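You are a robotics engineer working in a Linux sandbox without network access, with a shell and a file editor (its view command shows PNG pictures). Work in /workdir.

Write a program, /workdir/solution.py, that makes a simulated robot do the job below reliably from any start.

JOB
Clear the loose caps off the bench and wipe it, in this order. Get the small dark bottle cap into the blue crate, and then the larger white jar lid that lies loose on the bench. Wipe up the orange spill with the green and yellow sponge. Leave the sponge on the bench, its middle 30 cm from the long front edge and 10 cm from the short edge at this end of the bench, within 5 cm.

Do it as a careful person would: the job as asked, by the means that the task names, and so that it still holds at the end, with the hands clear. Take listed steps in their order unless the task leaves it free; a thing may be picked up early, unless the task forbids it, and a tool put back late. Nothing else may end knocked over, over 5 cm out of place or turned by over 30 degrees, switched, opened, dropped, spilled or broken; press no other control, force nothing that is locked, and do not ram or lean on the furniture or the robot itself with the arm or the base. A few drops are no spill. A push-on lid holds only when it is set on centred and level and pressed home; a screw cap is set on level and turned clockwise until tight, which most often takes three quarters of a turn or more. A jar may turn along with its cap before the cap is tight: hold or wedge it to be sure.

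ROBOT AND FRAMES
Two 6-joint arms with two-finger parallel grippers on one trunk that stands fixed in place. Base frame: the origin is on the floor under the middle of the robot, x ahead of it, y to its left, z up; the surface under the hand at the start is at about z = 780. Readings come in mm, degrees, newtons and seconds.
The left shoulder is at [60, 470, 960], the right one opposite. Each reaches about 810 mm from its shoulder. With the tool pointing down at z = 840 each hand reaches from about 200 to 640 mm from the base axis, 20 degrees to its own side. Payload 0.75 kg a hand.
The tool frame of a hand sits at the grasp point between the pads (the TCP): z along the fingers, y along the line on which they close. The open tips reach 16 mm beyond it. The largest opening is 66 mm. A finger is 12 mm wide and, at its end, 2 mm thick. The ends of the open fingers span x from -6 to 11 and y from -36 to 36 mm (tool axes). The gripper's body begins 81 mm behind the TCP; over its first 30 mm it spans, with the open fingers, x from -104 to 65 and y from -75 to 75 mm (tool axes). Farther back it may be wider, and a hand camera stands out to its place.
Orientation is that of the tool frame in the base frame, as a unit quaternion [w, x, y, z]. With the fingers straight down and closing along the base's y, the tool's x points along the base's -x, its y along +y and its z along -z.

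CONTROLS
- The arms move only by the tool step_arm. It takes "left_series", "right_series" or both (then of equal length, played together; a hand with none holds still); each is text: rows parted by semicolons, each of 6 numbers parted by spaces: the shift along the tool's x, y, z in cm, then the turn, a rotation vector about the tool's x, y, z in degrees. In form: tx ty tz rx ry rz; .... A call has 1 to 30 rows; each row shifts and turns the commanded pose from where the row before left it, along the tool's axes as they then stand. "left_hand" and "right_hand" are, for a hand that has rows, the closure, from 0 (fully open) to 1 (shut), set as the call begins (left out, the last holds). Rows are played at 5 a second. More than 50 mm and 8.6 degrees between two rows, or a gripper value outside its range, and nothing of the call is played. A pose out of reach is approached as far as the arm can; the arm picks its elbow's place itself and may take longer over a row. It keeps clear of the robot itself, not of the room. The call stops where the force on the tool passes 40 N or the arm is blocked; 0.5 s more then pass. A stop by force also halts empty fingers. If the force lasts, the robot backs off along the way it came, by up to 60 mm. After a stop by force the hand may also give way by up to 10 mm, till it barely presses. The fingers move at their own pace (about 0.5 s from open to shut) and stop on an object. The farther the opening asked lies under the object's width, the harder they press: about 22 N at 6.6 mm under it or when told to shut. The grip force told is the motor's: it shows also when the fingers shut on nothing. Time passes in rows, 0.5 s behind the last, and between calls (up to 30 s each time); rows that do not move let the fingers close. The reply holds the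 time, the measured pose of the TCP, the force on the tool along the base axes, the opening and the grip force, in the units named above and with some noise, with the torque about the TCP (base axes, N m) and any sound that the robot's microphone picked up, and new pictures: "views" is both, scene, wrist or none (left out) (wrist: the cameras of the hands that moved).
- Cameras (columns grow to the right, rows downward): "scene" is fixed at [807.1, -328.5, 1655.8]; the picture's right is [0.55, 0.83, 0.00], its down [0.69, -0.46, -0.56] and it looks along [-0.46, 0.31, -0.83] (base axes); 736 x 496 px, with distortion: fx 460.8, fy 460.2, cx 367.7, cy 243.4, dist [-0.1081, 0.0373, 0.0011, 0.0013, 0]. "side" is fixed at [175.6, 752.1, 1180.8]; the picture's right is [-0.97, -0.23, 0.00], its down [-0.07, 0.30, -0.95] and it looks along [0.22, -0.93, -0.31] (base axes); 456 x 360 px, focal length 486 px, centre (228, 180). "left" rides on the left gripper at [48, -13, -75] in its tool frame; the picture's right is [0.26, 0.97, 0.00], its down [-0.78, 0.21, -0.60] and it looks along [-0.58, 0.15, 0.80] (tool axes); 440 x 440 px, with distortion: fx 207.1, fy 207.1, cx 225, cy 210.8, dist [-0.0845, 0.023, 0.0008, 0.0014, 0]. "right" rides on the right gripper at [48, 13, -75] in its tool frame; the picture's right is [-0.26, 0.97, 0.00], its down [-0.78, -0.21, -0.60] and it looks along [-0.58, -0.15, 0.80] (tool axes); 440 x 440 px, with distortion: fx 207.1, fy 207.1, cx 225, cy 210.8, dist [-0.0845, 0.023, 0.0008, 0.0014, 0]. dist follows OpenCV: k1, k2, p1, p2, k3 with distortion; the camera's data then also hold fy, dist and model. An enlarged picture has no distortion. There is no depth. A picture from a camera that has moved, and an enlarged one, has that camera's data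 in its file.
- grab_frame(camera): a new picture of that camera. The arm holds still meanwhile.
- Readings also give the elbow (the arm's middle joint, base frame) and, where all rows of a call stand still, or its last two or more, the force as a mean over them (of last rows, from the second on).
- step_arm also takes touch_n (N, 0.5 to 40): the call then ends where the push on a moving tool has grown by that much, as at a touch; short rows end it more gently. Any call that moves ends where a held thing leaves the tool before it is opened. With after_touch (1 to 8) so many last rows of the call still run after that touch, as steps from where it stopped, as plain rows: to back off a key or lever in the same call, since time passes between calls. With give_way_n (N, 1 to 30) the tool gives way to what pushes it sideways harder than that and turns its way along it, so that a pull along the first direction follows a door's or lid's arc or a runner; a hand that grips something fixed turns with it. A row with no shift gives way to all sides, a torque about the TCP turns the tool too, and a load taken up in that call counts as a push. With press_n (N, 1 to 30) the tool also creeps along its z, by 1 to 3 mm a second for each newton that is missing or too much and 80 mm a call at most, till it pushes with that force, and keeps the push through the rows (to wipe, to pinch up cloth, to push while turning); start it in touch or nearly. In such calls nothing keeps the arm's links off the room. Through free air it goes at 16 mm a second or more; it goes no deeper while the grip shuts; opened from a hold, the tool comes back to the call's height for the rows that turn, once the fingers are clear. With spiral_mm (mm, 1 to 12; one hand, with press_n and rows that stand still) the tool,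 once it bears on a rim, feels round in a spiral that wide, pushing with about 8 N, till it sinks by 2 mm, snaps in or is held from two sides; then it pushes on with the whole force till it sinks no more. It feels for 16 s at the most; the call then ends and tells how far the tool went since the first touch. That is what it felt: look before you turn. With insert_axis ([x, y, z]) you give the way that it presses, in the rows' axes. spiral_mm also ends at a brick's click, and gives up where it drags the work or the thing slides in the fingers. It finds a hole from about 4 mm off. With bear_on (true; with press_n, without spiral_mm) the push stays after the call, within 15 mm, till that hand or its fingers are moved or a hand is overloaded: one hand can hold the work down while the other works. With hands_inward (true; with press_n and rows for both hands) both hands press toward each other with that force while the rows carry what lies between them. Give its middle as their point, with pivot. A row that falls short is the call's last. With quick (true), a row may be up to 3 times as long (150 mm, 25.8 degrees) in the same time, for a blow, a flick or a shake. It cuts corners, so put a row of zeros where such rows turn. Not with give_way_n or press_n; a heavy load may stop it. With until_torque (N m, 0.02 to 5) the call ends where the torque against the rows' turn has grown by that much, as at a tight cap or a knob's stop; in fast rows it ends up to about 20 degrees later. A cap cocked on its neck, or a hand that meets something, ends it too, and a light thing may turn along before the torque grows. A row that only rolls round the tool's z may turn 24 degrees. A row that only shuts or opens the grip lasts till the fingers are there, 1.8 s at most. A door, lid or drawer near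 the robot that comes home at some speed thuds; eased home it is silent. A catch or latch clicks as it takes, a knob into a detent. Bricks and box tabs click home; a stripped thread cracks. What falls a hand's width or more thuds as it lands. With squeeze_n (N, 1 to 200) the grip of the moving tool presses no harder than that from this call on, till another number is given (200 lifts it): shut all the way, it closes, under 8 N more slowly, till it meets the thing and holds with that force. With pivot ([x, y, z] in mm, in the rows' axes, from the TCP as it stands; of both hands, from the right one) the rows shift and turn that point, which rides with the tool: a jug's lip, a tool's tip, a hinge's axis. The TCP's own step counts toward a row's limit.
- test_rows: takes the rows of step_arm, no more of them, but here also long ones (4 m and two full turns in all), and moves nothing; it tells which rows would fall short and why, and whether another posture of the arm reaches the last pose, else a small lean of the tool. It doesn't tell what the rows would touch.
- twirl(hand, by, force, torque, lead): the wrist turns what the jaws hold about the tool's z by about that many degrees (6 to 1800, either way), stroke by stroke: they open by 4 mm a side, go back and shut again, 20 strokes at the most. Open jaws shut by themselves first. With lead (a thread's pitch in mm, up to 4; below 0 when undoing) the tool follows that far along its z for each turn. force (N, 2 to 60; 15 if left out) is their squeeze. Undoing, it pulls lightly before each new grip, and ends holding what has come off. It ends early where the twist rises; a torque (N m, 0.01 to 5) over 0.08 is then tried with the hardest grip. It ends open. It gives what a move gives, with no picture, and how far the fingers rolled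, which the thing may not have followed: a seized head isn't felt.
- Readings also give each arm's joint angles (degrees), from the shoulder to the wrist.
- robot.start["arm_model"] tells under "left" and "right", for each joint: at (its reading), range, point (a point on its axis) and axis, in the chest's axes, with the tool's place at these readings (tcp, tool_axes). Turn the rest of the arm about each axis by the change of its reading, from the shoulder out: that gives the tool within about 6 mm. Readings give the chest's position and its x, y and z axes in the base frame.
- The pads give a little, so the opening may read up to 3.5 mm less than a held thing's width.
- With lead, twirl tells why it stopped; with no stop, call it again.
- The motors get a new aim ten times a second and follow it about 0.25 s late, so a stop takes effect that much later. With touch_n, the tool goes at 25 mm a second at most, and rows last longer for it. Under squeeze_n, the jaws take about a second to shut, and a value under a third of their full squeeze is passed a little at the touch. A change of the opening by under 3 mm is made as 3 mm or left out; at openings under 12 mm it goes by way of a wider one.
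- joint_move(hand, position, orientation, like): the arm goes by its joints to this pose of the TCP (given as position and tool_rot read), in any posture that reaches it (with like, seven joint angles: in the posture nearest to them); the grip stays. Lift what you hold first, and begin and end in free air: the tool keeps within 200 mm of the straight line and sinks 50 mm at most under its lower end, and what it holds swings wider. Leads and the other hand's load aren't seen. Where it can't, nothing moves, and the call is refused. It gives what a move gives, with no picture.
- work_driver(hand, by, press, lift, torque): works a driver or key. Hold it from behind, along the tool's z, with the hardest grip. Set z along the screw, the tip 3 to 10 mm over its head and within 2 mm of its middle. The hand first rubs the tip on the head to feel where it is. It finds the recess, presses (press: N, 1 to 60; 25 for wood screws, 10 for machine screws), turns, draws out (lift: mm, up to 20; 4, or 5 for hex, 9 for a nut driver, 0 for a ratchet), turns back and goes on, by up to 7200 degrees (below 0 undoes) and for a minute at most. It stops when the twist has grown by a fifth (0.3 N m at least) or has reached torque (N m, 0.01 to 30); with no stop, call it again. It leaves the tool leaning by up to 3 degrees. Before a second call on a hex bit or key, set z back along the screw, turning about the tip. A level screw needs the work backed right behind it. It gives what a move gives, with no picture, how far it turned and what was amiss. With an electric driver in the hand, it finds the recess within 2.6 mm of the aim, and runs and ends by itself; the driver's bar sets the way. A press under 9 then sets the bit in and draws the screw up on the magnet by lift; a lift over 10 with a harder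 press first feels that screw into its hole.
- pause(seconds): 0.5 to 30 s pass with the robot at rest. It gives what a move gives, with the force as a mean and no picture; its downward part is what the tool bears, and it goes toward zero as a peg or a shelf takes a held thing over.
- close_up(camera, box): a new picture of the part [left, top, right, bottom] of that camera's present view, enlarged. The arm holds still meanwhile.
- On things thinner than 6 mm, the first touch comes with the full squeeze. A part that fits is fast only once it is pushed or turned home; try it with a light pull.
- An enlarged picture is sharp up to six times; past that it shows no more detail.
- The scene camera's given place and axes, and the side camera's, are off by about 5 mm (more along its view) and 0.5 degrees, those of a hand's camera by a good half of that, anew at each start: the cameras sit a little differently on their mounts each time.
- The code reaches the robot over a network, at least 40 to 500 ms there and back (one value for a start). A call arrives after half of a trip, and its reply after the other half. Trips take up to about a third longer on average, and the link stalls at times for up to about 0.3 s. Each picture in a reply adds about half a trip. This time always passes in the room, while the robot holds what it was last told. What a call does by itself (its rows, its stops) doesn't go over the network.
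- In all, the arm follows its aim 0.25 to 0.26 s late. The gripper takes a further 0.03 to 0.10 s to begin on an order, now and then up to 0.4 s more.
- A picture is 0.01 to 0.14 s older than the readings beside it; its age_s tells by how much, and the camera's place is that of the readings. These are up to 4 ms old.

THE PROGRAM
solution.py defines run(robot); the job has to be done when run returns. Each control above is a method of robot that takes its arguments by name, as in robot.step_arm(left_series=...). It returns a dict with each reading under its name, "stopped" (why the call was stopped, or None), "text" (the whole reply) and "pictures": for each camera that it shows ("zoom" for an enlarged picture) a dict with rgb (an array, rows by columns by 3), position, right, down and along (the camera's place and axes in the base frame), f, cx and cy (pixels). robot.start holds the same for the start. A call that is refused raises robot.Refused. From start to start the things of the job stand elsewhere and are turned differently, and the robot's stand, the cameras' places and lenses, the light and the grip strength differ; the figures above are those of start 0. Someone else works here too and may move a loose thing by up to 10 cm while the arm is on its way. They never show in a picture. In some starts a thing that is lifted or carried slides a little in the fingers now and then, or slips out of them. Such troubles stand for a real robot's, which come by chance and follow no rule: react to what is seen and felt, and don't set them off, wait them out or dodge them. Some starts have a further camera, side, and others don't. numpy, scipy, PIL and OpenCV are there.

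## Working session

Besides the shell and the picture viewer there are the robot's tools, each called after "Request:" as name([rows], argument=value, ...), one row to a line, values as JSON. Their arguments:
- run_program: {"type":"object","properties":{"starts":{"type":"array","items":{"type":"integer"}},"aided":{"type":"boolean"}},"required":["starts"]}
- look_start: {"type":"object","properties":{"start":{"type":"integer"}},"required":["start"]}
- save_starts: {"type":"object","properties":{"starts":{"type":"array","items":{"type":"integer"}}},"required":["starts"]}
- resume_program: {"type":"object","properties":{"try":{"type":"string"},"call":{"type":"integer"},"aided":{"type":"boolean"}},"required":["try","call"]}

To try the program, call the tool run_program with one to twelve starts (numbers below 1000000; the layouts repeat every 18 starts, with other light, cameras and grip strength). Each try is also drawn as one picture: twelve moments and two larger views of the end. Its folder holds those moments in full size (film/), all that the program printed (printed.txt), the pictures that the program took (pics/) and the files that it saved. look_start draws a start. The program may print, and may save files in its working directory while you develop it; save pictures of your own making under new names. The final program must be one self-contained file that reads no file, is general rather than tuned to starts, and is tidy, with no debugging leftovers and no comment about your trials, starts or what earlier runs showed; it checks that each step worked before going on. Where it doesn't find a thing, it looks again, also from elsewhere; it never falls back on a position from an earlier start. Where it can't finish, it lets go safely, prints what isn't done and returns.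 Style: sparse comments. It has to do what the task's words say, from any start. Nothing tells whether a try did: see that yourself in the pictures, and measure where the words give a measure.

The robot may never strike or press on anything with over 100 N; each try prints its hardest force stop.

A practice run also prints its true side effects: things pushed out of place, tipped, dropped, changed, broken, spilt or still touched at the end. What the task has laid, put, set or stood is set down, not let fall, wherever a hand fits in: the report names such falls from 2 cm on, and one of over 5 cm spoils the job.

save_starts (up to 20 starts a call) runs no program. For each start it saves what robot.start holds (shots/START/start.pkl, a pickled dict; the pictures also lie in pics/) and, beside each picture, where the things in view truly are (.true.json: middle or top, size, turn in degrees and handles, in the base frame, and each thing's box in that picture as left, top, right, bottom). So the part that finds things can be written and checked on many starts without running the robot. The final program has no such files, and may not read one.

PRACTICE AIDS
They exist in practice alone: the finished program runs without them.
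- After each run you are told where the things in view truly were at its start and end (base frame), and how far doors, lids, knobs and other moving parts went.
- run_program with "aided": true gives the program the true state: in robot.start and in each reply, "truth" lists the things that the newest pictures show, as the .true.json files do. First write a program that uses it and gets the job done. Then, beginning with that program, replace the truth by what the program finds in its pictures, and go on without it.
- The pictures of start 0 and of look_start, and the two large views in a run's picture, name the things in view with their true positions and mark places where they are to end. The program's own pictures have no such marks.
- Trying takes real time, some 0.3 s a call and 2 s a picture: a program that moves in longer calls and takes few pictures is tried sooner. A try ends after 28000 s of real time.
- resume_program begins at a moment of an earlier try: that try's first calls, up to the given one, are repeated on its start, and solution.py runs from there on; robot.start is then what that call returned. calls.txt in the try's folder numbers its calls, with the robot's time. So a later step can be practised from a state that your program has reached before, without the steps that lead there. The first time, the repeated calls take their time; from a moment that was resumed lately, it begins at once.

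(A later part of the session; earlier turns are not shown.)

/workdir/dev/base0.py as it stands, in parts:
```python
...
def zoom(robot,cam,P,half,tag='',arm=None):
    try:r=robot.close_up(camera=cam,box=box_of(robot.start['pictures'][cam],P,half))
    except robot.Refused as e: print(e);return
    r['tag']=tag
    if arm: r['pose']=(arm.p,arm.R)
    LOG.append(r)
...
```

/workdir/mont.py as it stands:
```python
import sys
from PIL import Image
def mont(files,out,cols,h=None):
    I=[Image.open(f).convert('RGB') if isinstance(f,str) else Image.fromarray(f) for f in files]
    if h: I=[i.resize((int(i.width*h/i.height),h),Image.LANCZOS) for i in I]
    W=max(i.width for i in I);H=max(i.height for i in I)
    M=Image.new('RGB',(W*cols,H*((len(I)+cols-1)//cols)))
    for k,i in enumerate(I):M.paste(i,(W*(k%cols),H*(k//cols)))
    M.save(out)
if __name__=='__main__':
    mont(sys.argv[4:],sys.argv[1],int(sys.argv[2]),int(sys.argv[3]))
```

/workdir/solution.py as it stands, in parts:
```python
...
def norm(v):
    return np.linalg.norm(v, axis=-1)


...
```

View /tmp/a.png

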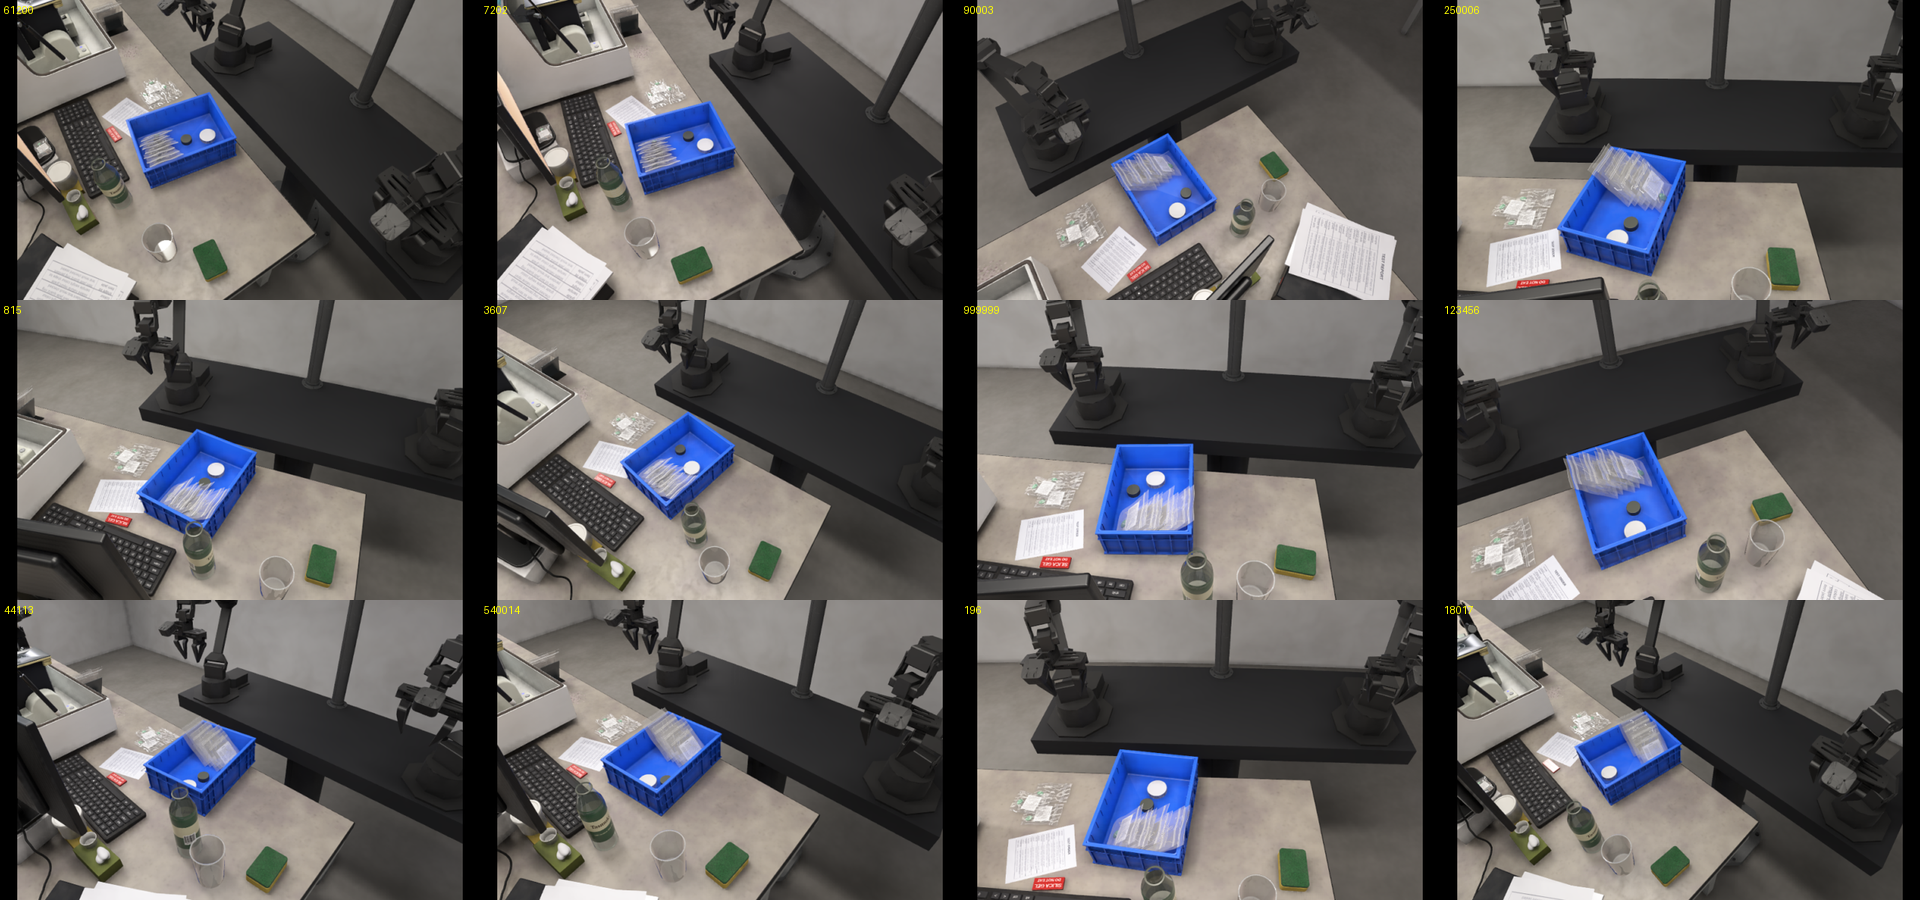

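View /tmp/b.png

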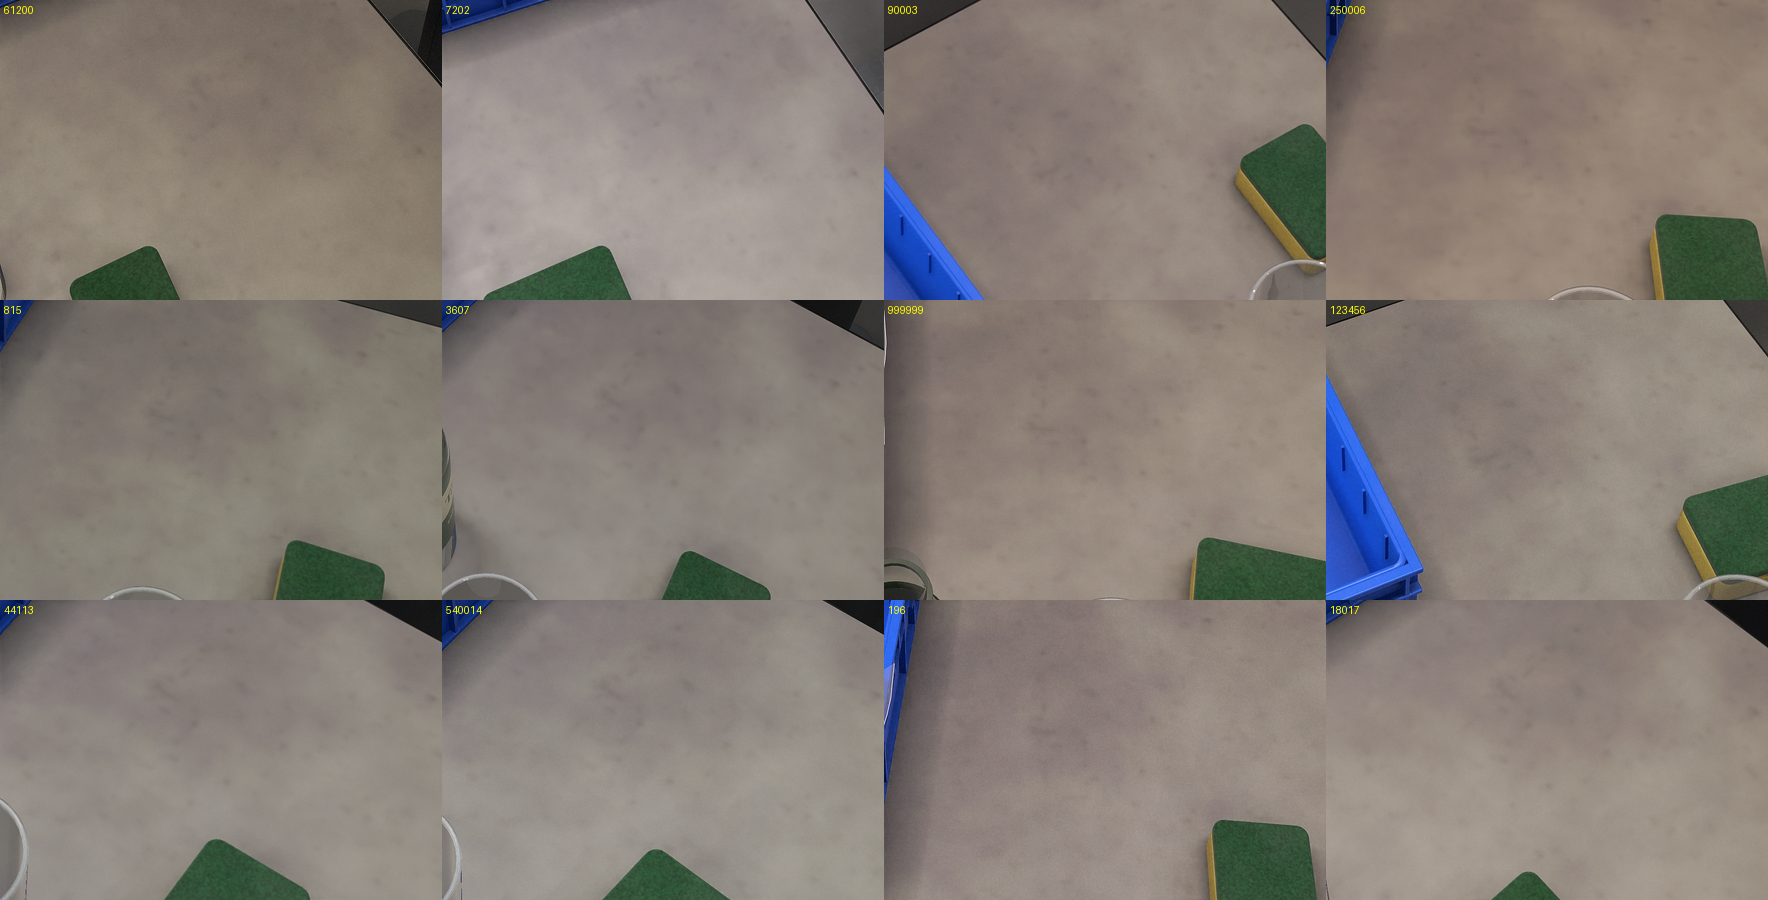

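Request:
run_program(starts=[360001,726,81008,900010,1451,27015,613,648006,9908,52210,171011,333015])

```text
start 360001: the program ran to its end; ended at 328 s after 122 calls; force stops 0; side effects: none; picture: runs/020_start360001/film.png
truly, at the start (base frame, mm): lid middle [350.0, -20.0, 788.0], turned -90.0 degrees; sample crate middle [421.0, -221.0, 830.0], turned -99.0 degrees; lid middle [490.0, -20.0, 787.0], turned -90.0 degrees; sponge middle [387.0, 220.0, 796.0]; lab bench middle [727.0, -1615.0, 390.0], turned -90.0 degrees; sample bag middle [505.0, -167.0, 845.0], turned -9.0 degrees; sample bag middle [509.0, -182.0, 848.0], turned -9.0 degrees; sample bag middle [498.0, -216.0, 845.0], turned -9.0 degrees; sample bag middle [512.0, -205.0, 841.0], turned -9.0 degrees; sample bag middle [500.0, -240.0, 837.0], turned -9.0 degrees; sample bag middle [504.0, -253.0, 842.0], turned -9.0 degrees; sample bag middle [489.0, -274.0, 836.0], turned -9.0 degrees; drinking glass middle [639.0, 71.0, 838.0], turned -90.0 degrees
truly, at the end (base frame, mm): lid middle [368.0, -272.0, 792.0], turned -123.0 degrees; sample crate middle [421.0, -221.0, 830.0], turned -99.0 degrees; lid middle [337.0, -209.0, 791.0], turned 115.0 degrees; sponge middle [540.0, 169.0, 796.0]; lab bench middle [727.0, -1615.0, 390.0], turned -90.0 degrees; sample bag middle [338.0, -492.0, 783.0], turned 2.0 degrees; sample bag middle [382.0, -538.0, 790.0], turned -6.0 degrees; sample bag middle [411.0, -495.0, 783.0], turned 2.0 degrees; sample bag middle [489.0, -274.0, 836.0], turned -9.0 degrees; sample bag middle [504.0, -253.0, 842.0], turned -9.0 degrees; sample bag middle [500.0, -240.0, 837.0], turned -9.0 degrees; sample bag middle [498.0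, -216.0, 845.0], turned -9.0 degrees; sample bag middle [512.0, -205.0, 841.0], turned -9.0 degrees; sample bag middle [509.0, -182.0, 848.0], turned -9.0 degrees; test order form middle [524.0, -460.0, 780.0], its own corners [[493.0, -564.0, 780.0], [612.0, -523.0, 780.0], [554.0, -357.0, 780.0], [436.0, -397.0, 780.0]], 100% lying open; sample bag middle [505.0, -167.0, 845.0], turned -9.0 degrees
Done.

start 726: the program ran to its end; ended at 288 s after 122 calls; force stops 0; side effects: none; picture: runs/020_start726/film.png
truly, at the start (base frame, mm): lid middle [400.0, -20.0, 788.0], turned -90.0 degrees; sample crate middle [475.0, -219.0, 830.0], turned -90.0 degrees; lid middle [540.0, -20.0, 787.0], turned -90.0 degrees; sponge middle [480.0, 228.0, 796.0]; lab bench middle [777.0, -1615.0, 390.0], turned -90.0 degrees; sample bag middle [550.0, -153.0, 845.0], turned 0.0 degrees; sample bag middle [556.0, -167.0, 848.0], turned 0.0 degrees; sample bag middle [550.0, -203.0, 845.0], turned 0.0 degrees; sample bag middle [562.0, -189.0, 841.0], turned 0.0 degrees; sample bag middle [556.0, -226.0, 837.0], turned 0.0 degrees; sample bag middle [562.0, -238.0, 842.0], turned 0.0 degrees; sample bag middle [550.0, -261.0, 836.0], turned 0.0 degrees
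truly, at the end (base frame, mm): lid middle [442.0, -230.0, 792.0], turned -51.0 degrees; sample crate middle [475.0, -219.0, 830.0], turned -90.0 degrees; lid middle [379.0, -217.0, 791.0], turned 81.0 degrees; sponge middle [601.0, 168.0, 796.0]; lab bench middle [777.0, -1615.0, 390.0], turned -90.0 degrees; sample bag middle [388.0, -492.0, 783.0], turned 2.0 degrees; sample bag middle [432.0, -538.0, 790.0], turned -6.0 degrees; sample bag middle [461.0, -495.0, 783.0], turned 2.0 degrees; sample bag middle [550.0, -261.0, 836.0], turned 0.0 degrees; sample bag middle [562.0, -238.0, 842.0], turned 0.0 degrees; sample bag middle [556.0, -226.0, 837.0], turned 0.0 degrees; sample bag middle [550.0, -203.0, 845.0], turned 0.0 degrees
Done.

start 81008: the program ran to its end; ended at 287 s after 123 calls; force stops 0; side effects: none; picture: runs/020_start81008/film.png
truly, at the start (base frame, mm): lid middle [350.0, -20.0, 788.0], turned -90.0 degrees; sample crate middle [421.0, -221.0, 830.0], turned -99.0 degrees; lid middle [490.0, -20.0, 787.0], turned -90.0 degrees; sponge middle [447.0, 179.0, 796.0]; lab bench middle [727.0, -1615.0, 390.0], turned -90.0 degrees; sample bag middle [505.0, -167.0, 845.0], turned -9.0 degrees; sample bag middle [509.0, -182.0, 848.0], turned -9.0 degrees; sample bag middle [498.0, -216.0, 845.0], turned -9.0 degrees; sample bag middle [512.0, -205.0, 841.0], turned -9.0 degrees; sample bag middle [500.0, -240.0, 837.0], turned -9.0 degrees; sample bag middle [504.0, -253.0, 842.0], turned -9.0 degrees; sample bag middle [489.0, -274.0, 836.0], turned -9.0 degrees; drink bottle middle [636.0, -121.0, 892.0], turned 173.0 degrees
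truly, at the end (base frame, mm): lid middle [386.0, -228.0, 792.0], turned -60.0 degrees; sample crate middle [421.0, -221.0, 830.0], turned -99.0 degrees; lid middle [328.0, -206.0, 791.0], turned 72.0 degrees; sponge middle [551.0, 168.0, 796.0]; lab bench middle [727.0, -1615.0, 390.0], turned -90.0 degrees; sample bag middle [338.0, -492.0, 783.0], turned 2.0 degrees; sample bag middle [382.0, -538.0, 790.0], turned -6.0 degrees; sample bag middle [411.0, -495.0, 783.0], turned 2.0 degrees; sample bag middle [489.0, -274.0, 836.0], turned -9.0 degrees; sample bag middle [504.0, -253.0, 842.0], turned -9.0 degrees; sample bag middle [500.0, -240.0, 837.0], turned -9.0 degrees; sample bag middle [498.0, -216.0, 845.0], turned -9.0 degrees; sample bag middle [512.0, -205.0, 841.0], turned -9.0 degrees; test order form middle [524.0, -460.0, 780.0], its own corners [[493.0, -564.0, 780.0], [612.0, -523.0, 780.0], [554.0, -357.0, 780.0], [436.0, -397.0, 780.0]], 100% lying open; sample bag middle [509.0, -182.0, 848.0], turned -9.0 degrees; sample bag middle [505.0, -167.0, 845.0], turned -9.0 degrees
Done.

start 900010: the program ran to its end; ended at 266 s after 120 calls; force stops 0; side effects: none; picture: runs/020_start900010/film.png
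truly, at the start (base frame, mm): lid middle [350.0, 30.0, 788.0], turned -90.0 degrees; sample crate middle [389.0, -164.0, 830.0], turned 83.0 degrees; lid middle [490.0, 30.0, 787.0], turned -90.0 degrees; sponge middle [334.0, 231.0, 796.0]; lab bench middle [727.0, -1565.0, 390.0], turned -90.0 degrees; sample bag middle [305.0, -135.0, 842.0], turned 173.0 degrees; sample bag middle [319.0, -114.0, 836.0], turned 173.0 degrees; sample bag middle [309.0, -148.0, 837.0], turned 173.0 degrees; sample bag middle [313.0, -172.0, 845.0], turned 173.0 degrees; sample bag middle [299.0, -183.0, 841.0], turned 173.0 degrees; sample bag middle [302.0, -207.0, 848.0], turned 173.0 degrees; sample bag middle [307.0, -221.0, 845.0], turned 173.0 degrees; drink bottle middle [604.0, -64.0, 892.0], turned -165.0 degrees; drinking glass middle [639.0, 121.0, 838.0], turned -90.0 degrees
truly, at the end (base frame, mm): lid middle [440.0, -106.0, 792.0], turned 63.0 degrees; sample crate middle [389.0, -164.0, 830.0], turned 83.0 degrees; lid middle [475.0, -174.0, 791.0], turned -141.0 degrees; sponge middle [543.0, 218.0, 796.0]; lab bench middle [727.0, -1565.0, 390.0], turned -90.0 degrees; sample bag middle [307.0, -221.0, 845.0], turned 173.0 degrees; sample bag middle [338.0, -442.0, 783.0], turned 2.0 degrees; sample bag middle [302.0, -207.0, 848.0], turned 173.0 degrees; sample bag middle [382.0, -488.0, 790.0], turned -6.0 degrees; sample bag middle [299.0, -183.0, 841.0], turned 173.0 degrees; sample bag middle [411.0, -445.0, 783.0], turned 2.0 degrees; sample bag middle [313.0, -172.0, 845.0], turned 173.0 degrees; sample bag middle [309.0, -148.0, 837.0], turned 173.0 degrees; sample bag middle [305.0, -135.0, 842.0], turned 173.0 degrees; sample bag middle [319.0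, -114.0, 836.0], turned 173.0 degrees; test order form middle [524.0, -410.0, 780.0], its own corners [[494.0, -514.0, 780.0], [612.0, -473.0, 780.0], [554.0, -306.0, 780.0], [436.0, -347.0, 780.0]], 100% lying open
Done.

start 1451: the program ran to its end; ended at 227 s after 99 calls; force stops 0; side effects: none; picture: runs/020_start1451/film.png
truly, at the start (base frame, mm): lid middle [350.0, -20.0, 788.0], turned -90.0 degrees; sample crate middle [421.0, -221.0, 830.0], turned -99.0 degrees; lid middle [490.0, -20.0, 787.0], turned -90.0 degrees; sponge middle [476.0, 187.0, 796.0]; lab bench middle [727.0, -1615.0, 390.0], turned -90.0 degrees; sample bag middle [505.0, -167.0, 845.0], turned -9.0 degrees; sample bag middle [509.0, -182.0, 848.0], turned -9.0 degrees; sample bag middle [498.0, -216.0, 845.0], turned -9.0 degrees; sample bag middle [512.0, -205.0, 841.0], turned -9.0 degrees; sample bag middle [500.0, -240.0, 837.0], turned -9.0 degrees; sample bag middle [504.0, -253.0, 842.0], turned -9.0 degrees; sample bag middle [489.0, -274.0, 836.0], turned -9.0 degrees; drink bottle middle [607.0, -27.0, 892.0], turned 149.0 degrees
truly, at the end (base frame, mm): lid middle [357.0, -269.0, 792.0], turned -124.0 degrees; sample crate middle [421.0, -221.0, 830.0], turned -99.0 degrees; lid middle [319.0, -204.0, 791.0], turned 106.0 degrees; sponge middle [545.0, 172.0, 796.0]; lab bench middle [727.0, -1615.0, 390.0], turned -90.0 degrees; sample bag middle [338.0, -492.0, 783.0], turned 2.0 degrees; sample bag middle [382.0, -538.0, 790.0], turned -6.0 degrees; sample bag middle [411.0, -495.0, 783.0], turned 2.0 degrees; sample bag middle [489.0, -274.0, 836.0], turned -9.0 degrees; sample bag middle [504.0, -253.0, 842.0], turned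 -9.0 degrees; sample bag middle [500.0, -240.0, 837.0], turned -9.0 degrees; sample bag middle [498.0, -216.0, 845.0], turned -9.0 degrees; sample bag middle [512.0, -205.0, 841.0], turned -9.0 degrees; sample bag middle [509.0, -182.0, 848.0], turned -9.0 degrees; test order form middle [524.0, -460.0, 780.0], its own corners [[493.0, -564.0, 780.0], [612.0, -523.0, 780.0], [554.0, -357.0, 780.0], [436.0, -397.0, 780.0]], 100% lying open; sample bag middle [505.0, -167.0, 845.0], turned -9.0 degrees
Done.

start 27015: the program ran to its end; ended at 300 s after 124 calls; force stops 0; side effects: none; picture: runs/020_start27015/film.png
truly, at the start (base frame, mm): lid middle [350.0, 30.0, 788.0], turned -90.0 degrees; sample crate middle [421.0, -171.0, 830.0], turned -99.0 degrees; lid middle [490.0, 30.0, 787.0], turned -90.0 degrees; sponge middle [483.0, 242.0, 796.0]; lab bench middle [727.0, -1565.0, 390.0], turned -90.0 degrees; sample bag middle [505.0, -117.0, 845.0], turned -9.0 degrees; sample bag middle [509.0, -132.0, 848.0], turned -9.0 degrees; sample bag middle [498.0, -166.0, 845.0], turned -9.0 degrees; sample bag middle [512.0, -155.0, 841.0], turned -9.0 degrees; sample bag middle [500.0, -190.0, 837.0], turned -9.0 degrees; sample bag middle [504.0, -203.0, 842.0], turned -9.0 degrees; sample bag middle [489.0, -224.0, 836.0], turned -9.0 degrees; drinking glass middle [639.0, 121.0, 838.0], turned -90.0 degrees; drink bottle middle [669.0, 6.0, 892.0], turned 118.0 degrees
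truly, at the end (base frame, mm): lid middle [364.0, -225.0, 792.0], turned -118.0 degrees; sample crate middle [421.0, -171.0, 830.0], turned -99.0 degrees; lid middle [329.0, -156.0, 791.0], turned 60.0 degrees; sponge middle [536.0, 220.0, 796.0]; lab bench middle [727.0, -1565.0, 390.0], turned -90.0 degrees; sample bag middle [338.0, -442.0, 783.0], turned 2.0 degrees; sample bag middle [382.0, -488.0, 790.0], turned -6.0 degrees; sample bag middle [411.0, -445.0, 783.0], turned 2.0 degrees; sample bag middle [489.0, -224.0, 836.0], turned -9.0 degrees; sample bag middle [504.0, -203.0, 842.0], turned -9.0 degrees; sample bag middle [500.0, -190.0, 837.0], turned -9.0 degrees; test order form middle [524.0, -410.0, 780.0], its own corners [[493.0, -514.0, 780.0], [612.0, -473.0, 780.0], [554.0, -307.0, 780.0], [436.0, -347.0, 780.0]], 100% lying open; sample bag middle [498.0, -166.0, 845.0], turned -9.0 degrees; sample bag middle [512.0, -155.0, 841.0], turned -9.0 degrees; sample bag middle [509.0, -132.0, 848.0], turned -9.0 degrees; sample bag middle [505.0, -117.0, 845.0], turned -9.0 degrees
Done.

start 613: the program ran to its end; ended at 305 s after 123 calls; force stops 0; side effects: none; picture: runs/020_start613/film.png
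truly, at the start (base frame, mm): lid middle [350.0, -20.0, 788.0], turned -90.0 degrees; sample crate middle [421.0, -221.0, 830.0], turned -99.0 degrees; lid middle [490.0, -20.0, 787.0], turned -90.0 degrees; sponge middle [387.0, 220.0, 796.0]; lab bench middle [727.0, -1615.0, 390.0], turned -90.0 degrees; sample bag middle [505.0, -167.0, 845.0], turned -9.0 degrees; sample bag middle [509.0, -182.0, 848.0], turned -9.0 degrees; sample bag middle [498.0, -216.0, 845.0], turned -9.0 degrees; sample bag middle [512.0, -205.0, 841.0], turned -9.0 degrees; sample bag middle [500.0, -240.0, 837.0], turned -9.0 degrees; sample bag middle [504.0, -253.0, 842.0], turned -9.0 degrees; sample bag middle [489.0, -274.0, 836.0], turned -9.0 degrees; drink bottle middle [669.0, -135.0, 892.0], turned -37.0 degrees
truly, at the end (base frame, mm): lid middle [367.0, -273.0, 792.0], turned -121.0 degrees; sample crate middle [421.0, -221.0, 830.0], turned -99.0 degrees; lid middle [335.0, -208.0, 791.0], turned 151.0 degrees; sponge middle [543.0, 165.0, 796.0]; lab bench middle [727.0, -1615.0, 390.0], turned -90.0 degrees; sample bag middle [338.0, -492.0, 783.0], turned 2.0 degrees; sample bag middle [382.0, -538.0, 790.0], turned -6.0 degrees; sample bag middle [411.0, -495.0, 783.0], turned 2.0 degrees; sample bag middle [489.0, -274.0, 836.0], turned -9.0 degrees; sample bag middle [504.0, -253.0, 842.0], turned -9.0 degrees; sample bag middle [500.0, -240.0, 837.0], turned -9.0 degrees; sample bag middle [498.0, -216.0, 845.0], turned -9.0 degrees; sample bag middle [512.0, -205.0, 841.0], turned -9.0 degrees; sample bag middle [509.0, -182.0, 848.0], turned -9.0 degrees; test order form middle [524.0, -460.0, 780.0], its own corners [[493.0, -564.0, 780.0], [612.0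, -523.0, 780.0], [554.0, -357.0, 780.0], [436.0, -397.0, 780.0]], 100% lying open; sample bag middle [505.0, -167.0, 845.0], turned -9.0 degrees
Done.

start 648006: the program ran to its end; ended at 278 s after 123 calls; force stops 0; side effects: none; picture: runs/020_start648006/film.png
truly, at the start (base frame, mm): lid middle [400.0, -20.0, 788.0], turned -90.0 degrees; sample crate middle [475.0, -219.0, 830.0], turned -90.0 degrees; lid middle [540.0, -20.0, 787.0], turned -90.0 degrees; sponge middle [480.0, 228.0, 796.0]; lab bench middle [777.0, -1615.0, 390.0], turned -90.0 degrees; sample bag middle [550.0, -153.0, 845.0], turned 0.0 degrees; sample bag middle [556.0, -167.0, 848.0], turned 0.0 degrees; sample bag middle [550.0, -203.0, 845.0], turned 0.0 degrees; sample bag middle [562.0, -189.0, 841.0], turned 0.0 degrees; sample bag middle [556.0, -226.0, 837.0], turned 0.0 degrees; sample bag middle [562.0, -238.0, 842.0], turned 0.0 degrees; sample bag middle [550.0, -261.0, 836.0], turned 0.0 degrees
truly, at the end (base frame, mm): lid middle [427.0, -283.0, 792.0], turned -110.0 degrees; sample crate middle [475.0, -219.0, 830.0], turned -90.0 degrees; lid middle [386.0, -221.0, 791.0], turned 110.0 degrees; sponge middle [602.0, 165.0, 796.0]; lab bench middle [777.0, -1615.0, 390.0], turned -90.0 degrees; sample bag middle [388.0, -492.0, 783.0], turned 2.0 degrees; sample bag middle [432.0, -538.0, 790.0], turned -6.0 degrees; sample bag middle [461.0, -495.0, 783.0], turned 2.0 degrees; sample bag middle [550.0, -261.0, 836.0], turned 0.0 degrees; sample bag middle [562.0, -238.0, 842.0], turned 0.0 degrees; sample bag middle [556.0, -226.0, 837.0], turned 0.0 degrees; sample bag middle [550.0, -203.0, 845.0], turned 0.0 degrees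; test order form middle [574.0, -460.0, 780.0], its own corners [[544.0, -564.0, 780.0], [662.0, -523.0, 780.0], [604.0, -356.0, 780.0], [486.0, -397.0, 780.0]], 100% lying open; sample bag middle [562.0, -189.0, 841.0], turned 0.0 degrees; sample bag middle [556.0, -167.0, 848.0], turned 0.0 degrees
Done.

start 9908: the program ran to its end; ended at 273 s after 124 calls; force stops 0; side effects: none; picture: runs/020_start9908/film.png
truly, at the start (base frame, mm): lid middle [350.0, -20.0, 788.0], turned -90.0 degrees; sample crate middle [421.0, -221.0, 830.0], turned -99.0 degrees; lid middle [490.0, -20.0, 787.0], turned -90.0 degrees; sponge middle [447.0, 179.0, 796.0]; lab bench middle [727.0, -1615.0, 390.0], turned -90.0 degrees; sample bag middle [505.0, -167.0, 845.0], turned -9.0 degrees; sample bag middle [509.0, -182.0, 848.0], turned -9.0 degrees; sample bag middle [498.0, -216.0, 845.0], turned -9.0 degrees; sample bag middle [512.0, -205.0, 841.0], turned -9.0 degrees; sample bag middle [500.0, -240.0, 837.0], turned -9.0 degrees; sample bag middle [504.0, -253.0, 842.0], turned -9.0 degrees; sample bag middle [489.0, -274.0, 836.0], turned -9.0 degrees; drink bottle middle [636.0, -121.0, 892.0], turned 173.0 degrees; drinking glass middle [639.0, 71.0, 838.0], turned -90.0 degrees
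truly, at the end (base frame, mm): lid middle [399.0, -233.0, 792.0], turned -47.0 degrees; sample crate middle [421.0, -221.0, 830.0], turned -99.0 degrees; lid middle [335.0, -207.0, 791.0], turned 94.0 degrees; sponge middle [552.0, 166.0, 796.0]; lab bench middle [727.0, -1615.0, 390.0], turned -90.0 degrees; sample bag middle [338.0, -492.0, 783.0], turned 2.0 degrees; sample bag middle [382.0, -538.0, 790.0], turned -6.0 degrees; sample bag middle [411.0, -495.0, 783.0], turned 2.0 degrees; sample bag middle [489.0, -274.0, 836.0], turned -9.0 degrees; sample bag middle [504.0, -253.0, 842.0], turned -9.0 degrees; sample bag middle [500.0, -240.0, 837.0], turned -9.0 degrees; sample bag middle [498.0, -216.0, 845.0], turned -9.0 degrees; sample bag middle [512.0, -205.0, 841.0], turned -9.0 degrees; test order form middle [524.0, -460.0, 780.0], its own corners [[494.0, -564.0, 780.0], [612.0, -523.0, 780.0], [554.0, -356.0, 780.0], [436.0, -397.0, 780.0]], 100% lying open; sample bag middle [509.0, -182.0, 848.0], turned -9.0 degrees; sample bag middle [505.0, -167.0, 845.0], turned -9.0 degrees
Done.

start 52210: the program ran to its end; ended at 311 s after 122 calls; force stops 0; side effects: none; picture: runs/020_start52210/film.png
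truly, at the start (base frame, mm): lid middle [350.0, 30.0, 788.0], turned -90.0 degrees; sample crate middle [389.0, -164.0, 830.0], turned 83.0 degrees; lid middle [490.0, 30.0, 787.0], turned -90.0 degrees; sponge middle [334.0, 231.0, 796.0]; lab bench middle [727.0, -1565.0, 390.0], turned -90.0 degrees; sample bag middle [305.0, -135.0, 842.0], turned 173.0 degrees; sample bag middle [319.0, -114.0, 836.0], turned 173.0 degrees; sample bag middle [309.0, -148.0, 837.0], turned 173.0 degrees; sample bag middle [313.0, -172.0, 845.0], turned 173.0 degrees; sample bag middle [299.0, -183.0, 841.0], turned 173.0 degrees; sample bag middle [302.0, -207.0, 848.0], turned 173.0 degrees; sample bag middle [307.0, -221.0, 845.0], turned 173.0 degrees; drink bottle middle [604.0, -64.0, 892.0], turned -165.0 degrees; drinking glass middle [639.0, 121.0, 838.0], turned -90.0 degrees
truly, at the end (base frame, mm): lid middle [439.0, -126.0, 792.0], turned 43.0 degrees; sample crate middle [389.0, -164.0, 830.0], turned 83.0 degrees; lid middle [476.0, -175.0, 791.0], turned -155.0 degrees; sponge middle [544.0, 217.0, 796.0]; lab bench middle [727.0, -1565.0, 390.0], turned -90.0 degrees; sample bag middle [338.0, -442.0, 783.0], turned 2.0 degrees; sample bag middle [307.0, -221.0, 845.0], turned 173.0 degrees; sample bag middle [302.0, -207.0, 848.0], turned 173.0 degrees; sample bag middle [382.0, -488.0, 790.0], turned -6.0 degrees; sample bag middle [411.0, -445.0, 783.0], turned 2.0 degrees; sample bag middle [299.0, -183.0, 841.0], turned 173.0 degrees; sample bag middle [313.0, -172.0, 845.0], turned 173.0 degrees; sample bag middle [309.0, -148.0, 837.0], turned 173.0 degrees; sample bag middle [305.0, -135.0, 842.0], turned 173.0 degrees; sample bag middle [319.0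, -114.0, 836.0], turned 173.0 degrees; test order form middle [524.0, -410.0, 780.0], its own corners [[493.0, -514.0, 780.0], [612.0, -473.0, 780.0], [554.0, -307.0, 780.0], [436.0, -347.0, 780.0]], 100% lying open
Done.

start 171011: the program ran to its end; ended at 231 s after 98 calls; force stops 0; side effects: none; picture: runs/020_start171011/film.png
truly, at the start (base frame, mm): lid middle [350.0, -20.0, 788.0], turned -90.0 degrees; sample crate middle [421.0, -221.0, 830.0], turned -99.0 degrees; lid middle [490.0, -20.0, 787.0], turned -90.0 degrees; sponge middle [476.0, 187.0, 796.0]; lab bench middle [727.0, -1615.0, 390.0], turned -90.0 degrees; sample bag middle [505.0, -167.0, 845.0], turned -9.0 degrees; sample bag middle [509.0, -182.0, 848.0], turned -9.0 degrees; sample bag middle [498.0, -216.0, 845.0], turned -9.0 degrees; sample bag middle [512.0, -205.0, 841.0], turned -9.0 degrees; sample bag middle [500.0, -240.0, 837.0], turned -9.0 degrees; sample bag middle [504.0, -253.0, 842.0], turned -9.0 degrees; sample bag middle [489.0, -274.0, 836.0], turned -9.0 degrees; drink bottle middle [607.0, -27.0, 892.0], turned 149.0 degrees
truly, at the end (base frame, mm): lid middle [386.0, -226.0, 792.0], turned -59.0 degrees; sample crate middle [421.0, -221.0, 830.0], turned -99.0 degrees; lid middle [320.0, -200.0, 791.0], turned 103.0 degrees; sponge middle [550.0, 169.0, 796.0]; lab bench middle [727.0, -1615.0, 390.0], turned -90.0 degrees; sample bag middle [338.0, -492.0, 783.0], turned 2.0 degrees; sample bag middle [382.0, -538.0, 790.0], turned -6.0 degrees; sample bag middle [411.0, -495.0, 783.0], turned 2.0 degrees; sample bag middle [489.0, -274.0, 836.0], turned -9.0 degrees; sample bag middle [504.0, -253.0, 842.0],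 turned -9.0 degrees; sample bag middle [500.0, -240.0, 837.0], turned -9.0 degrees; sample bag middle [498.0, -216.0, 845.0], turned -9.0 degrees; sample bag middle [512.0, -205.0, 841.0], turned -9.0 degrees; test order form middle [524.0, -460.0, 780.0], its own corners [[493.0, -564.0, 780.0], [612.0, -523.0, 780.0], [554.0, -357.0, 780.0], [436.0, -397.0, 780.0]], 100% lying open; sample bag middle [509.0, -182.0, 848.0], turned -9.0 degrees; sample bag middle [505.0, -167.0, 845.0], turned -9.0 degrees
Done.

start 333015: the program ran to its end; ended at 290 s after 125 calls; force stops 0; side effects: none; picture: runs/020_start333015/film.png
truly, at the start (base frame, mm): lid middle [350.0, 30.0, 788.0], turned -90.0 degrees; sample crate middle [421.0, -171.0, 830.0], turned -99.0 degrees; lid middle [490.0, 30.0, 787.0], turned -90.0 degrees; sponge middle [483.0, 242.0, 796.0]; lab bench middle [727.0, -1565.0, 390.0], turned -90.0 degrees; sample bag middle [505.0, -117.0, 845.0], turned -9.0 degrees; sample bag middle [509.0, -132.0, 848.0], turned -9.0 degrees; sample bag middle [498.0, -166.0, 845.0], turned -9.0 degrees; sample bag middle [512.0, -155.0, 841.0], turned -9.0 degrees; sample bag middle [500.0, -190.0, 837.0], turned -9.0 degrees; sample bag middle [504.0, -203.0, 842.0], turned -9.0 degrees; sample bag middle [489.0, -224.0, 836.0], turned -9.0 degrees; drinking glass middle [639.0, 121.0, 838.0], turned -90.0 degrees; drink bottle middle [669.0, 6.0, 892.0], turned 119.0 degrees
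truly, at the end (base frame, mm): lid middle [363.0, -223.0, 792.0], turned -123.0 degrees; sample crate middle [421.0, -171.0, 830.0], turned -99.0 degrees; lid middle [330.0, -155.0, 791.0], turned 40.0 degrees; sponge middle [546.0, 219.0, 796.0]; lab bench middle [727.0, -1565.0, 390.0], turned -90.0 degrees; sample bag middle [338.0, -442.0, 783.0], turned 2.0 degrees; sample bag middle [382.0, -488.0, 790.0], turned -6.0 degrees; sample bag middle [411.0, -445.0, 783.0], turned 2.0 degrees; sample bag middle [489.0, -224.0, 836.0], turned -9.0 degrees; sample bag middle [504.0, -203.0, 842.0], turned -9.0 degrees; test order form middle [524.0, -410.0, 780.0], its own corners [[494.0, -514.0, 780.0], [612.0, -473.0, 780.0], [554.0, -306.0, 780.0], [436.0, -347.0, 780.0]], 100% lying open; sample bag middle [500.0, -190.0, 837.0], turned -9.0 degrees; sample bag middle [498.0, -166.0, 845.0], turned -9.0 degrees; sample bag middle [512.0, -155.0, 841.0], turned -9.0 degrees; sample bag middle [509.0, -132.0, 848.0], turned -9.0 degrees
Done.
```

```bash
cd /workdir && python - <<'E'
import glob,numpy as np
from PIL import Image,ImageDraw
from mont import mont
S=[360001, 726, 81008, 900010, 1451, 27015, 613, 648006, 9908, 52210, 171011, 333015]
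def lab(f,s):
    i=Image.open(f).convert('RGB');i=i.resize((int(i.width*300/i.height),300),Image.LANCZOS);ImageDraw.Draw(i).text((4,4),str(s),fill=(255,255,0));return np.array(i)
mont([lab(sorted(glob.glob(f'runs/020_start{s}/film/*.png'))[-1],s) for s in S],'/tmp/a2.png',4)
mont([lab(sorted(glob.glob(f'runs/020_start{s}/pics/*zoom.png'))[-1],s) for s in S],'/tmp/b2.png',4)
sp=np.array([(540,169),(601,168),(551,168),(543,218),(545,172),(536,220),(543,165),(602,165),(552,166),(544,217),(550,169),(546,219)])
off=np.array([(0,0),(50,0),(0,0),(0,50),(0,0),(0,50)]*2)
print(np.linalg.norm(sp-off-(540,170),axis=1).round(1))
print(sorted({s%18 for s in S+[61200, 7202, 90003, 250006, 815, 3607, 999999, 123456, 44113, 540014, 196, 18017]}))
E
cmp solution.py runs/020_start613/solution.py && cmp solution.py runs/019_start196/solution.py && echo same; cat runs/019*/printed.txt runs/020*/printed.txt | sort | uniq -c; grep -c "truth\|pickle\|imwrite\|# dev" solution.py
```

```text
[ 1.  11.2 11.2  3.6  5.4  4.   5.8 13.  12.6  5.  10.   6.1]
[0, 1, 2, 3, 4, 5, 6, 7, 8, 9, 10, 11, 12, 13, 14, 15, 16, 17]
same
     24 Done.
0
```

View /tmp/a2.png

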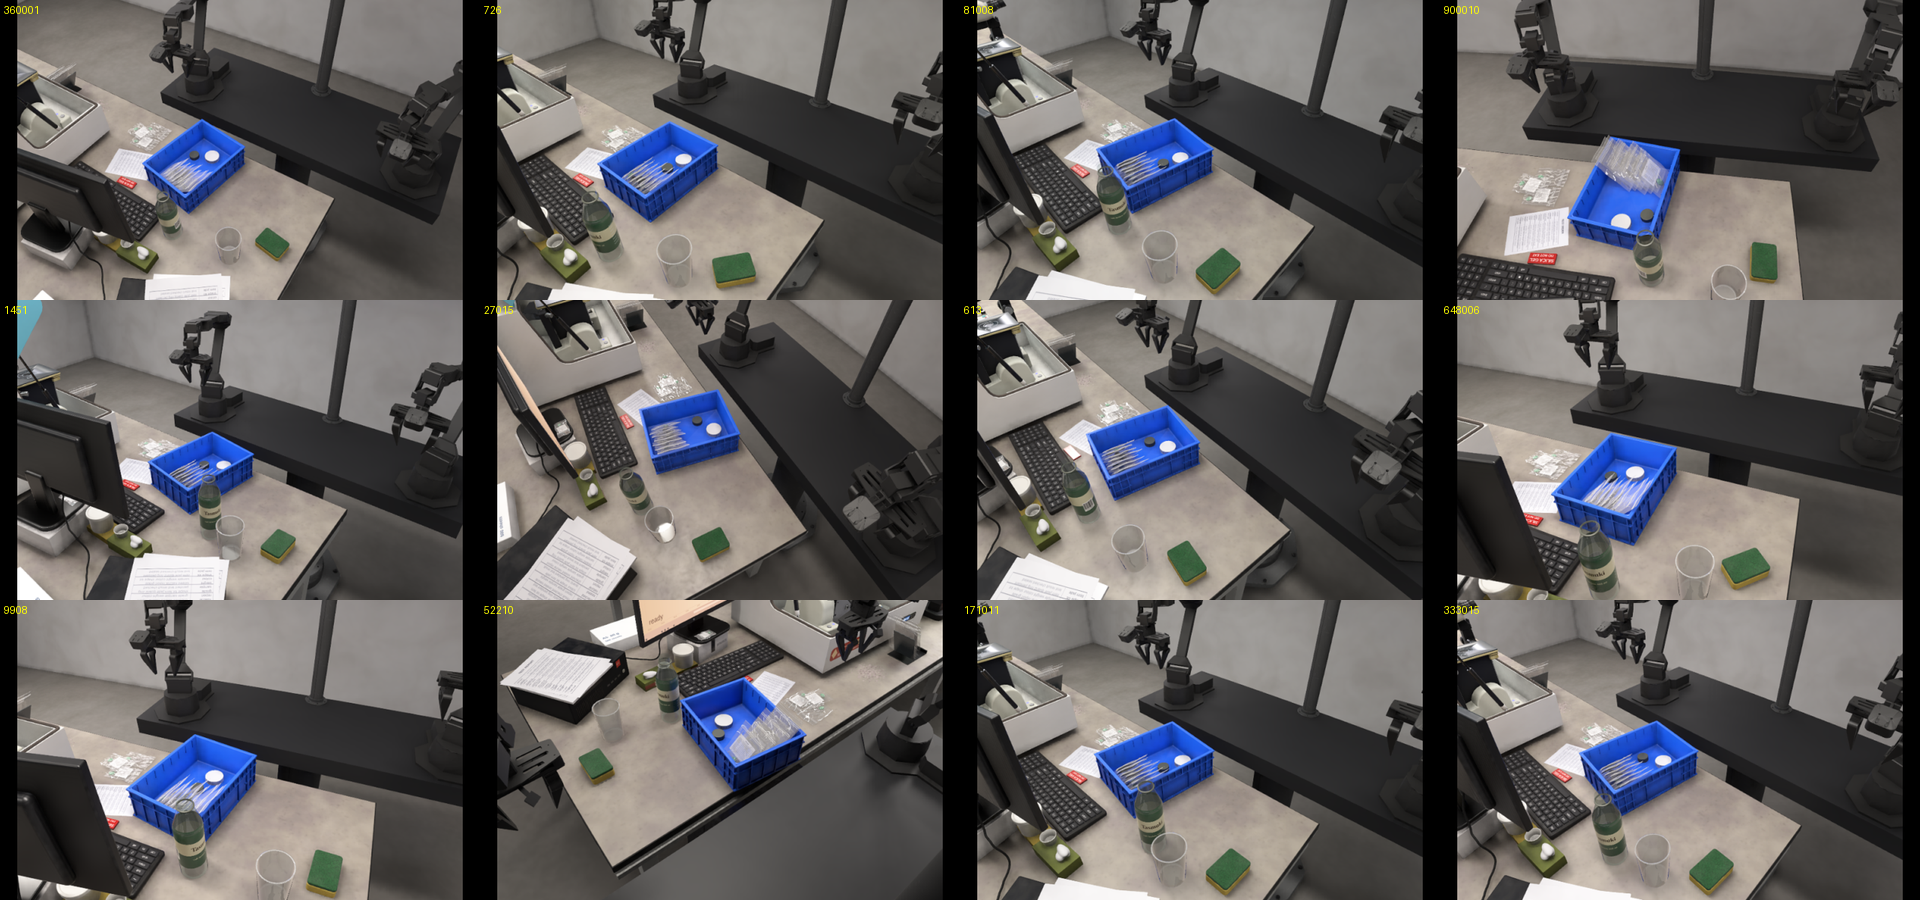

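View /tmp/b2.png

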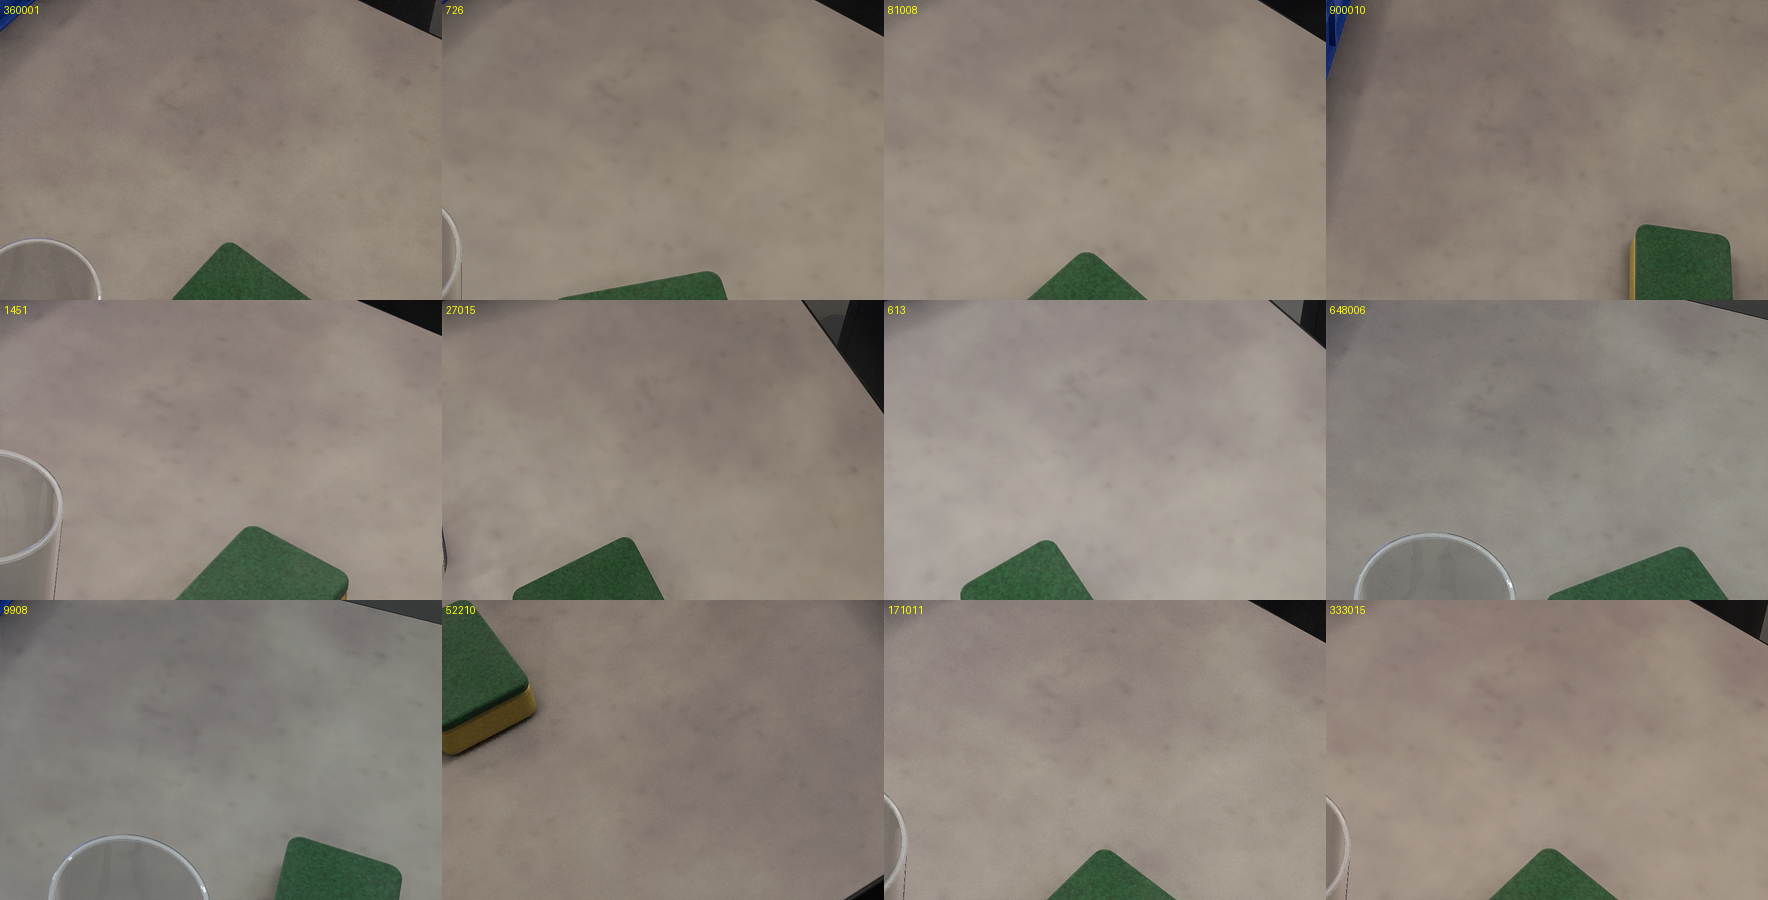

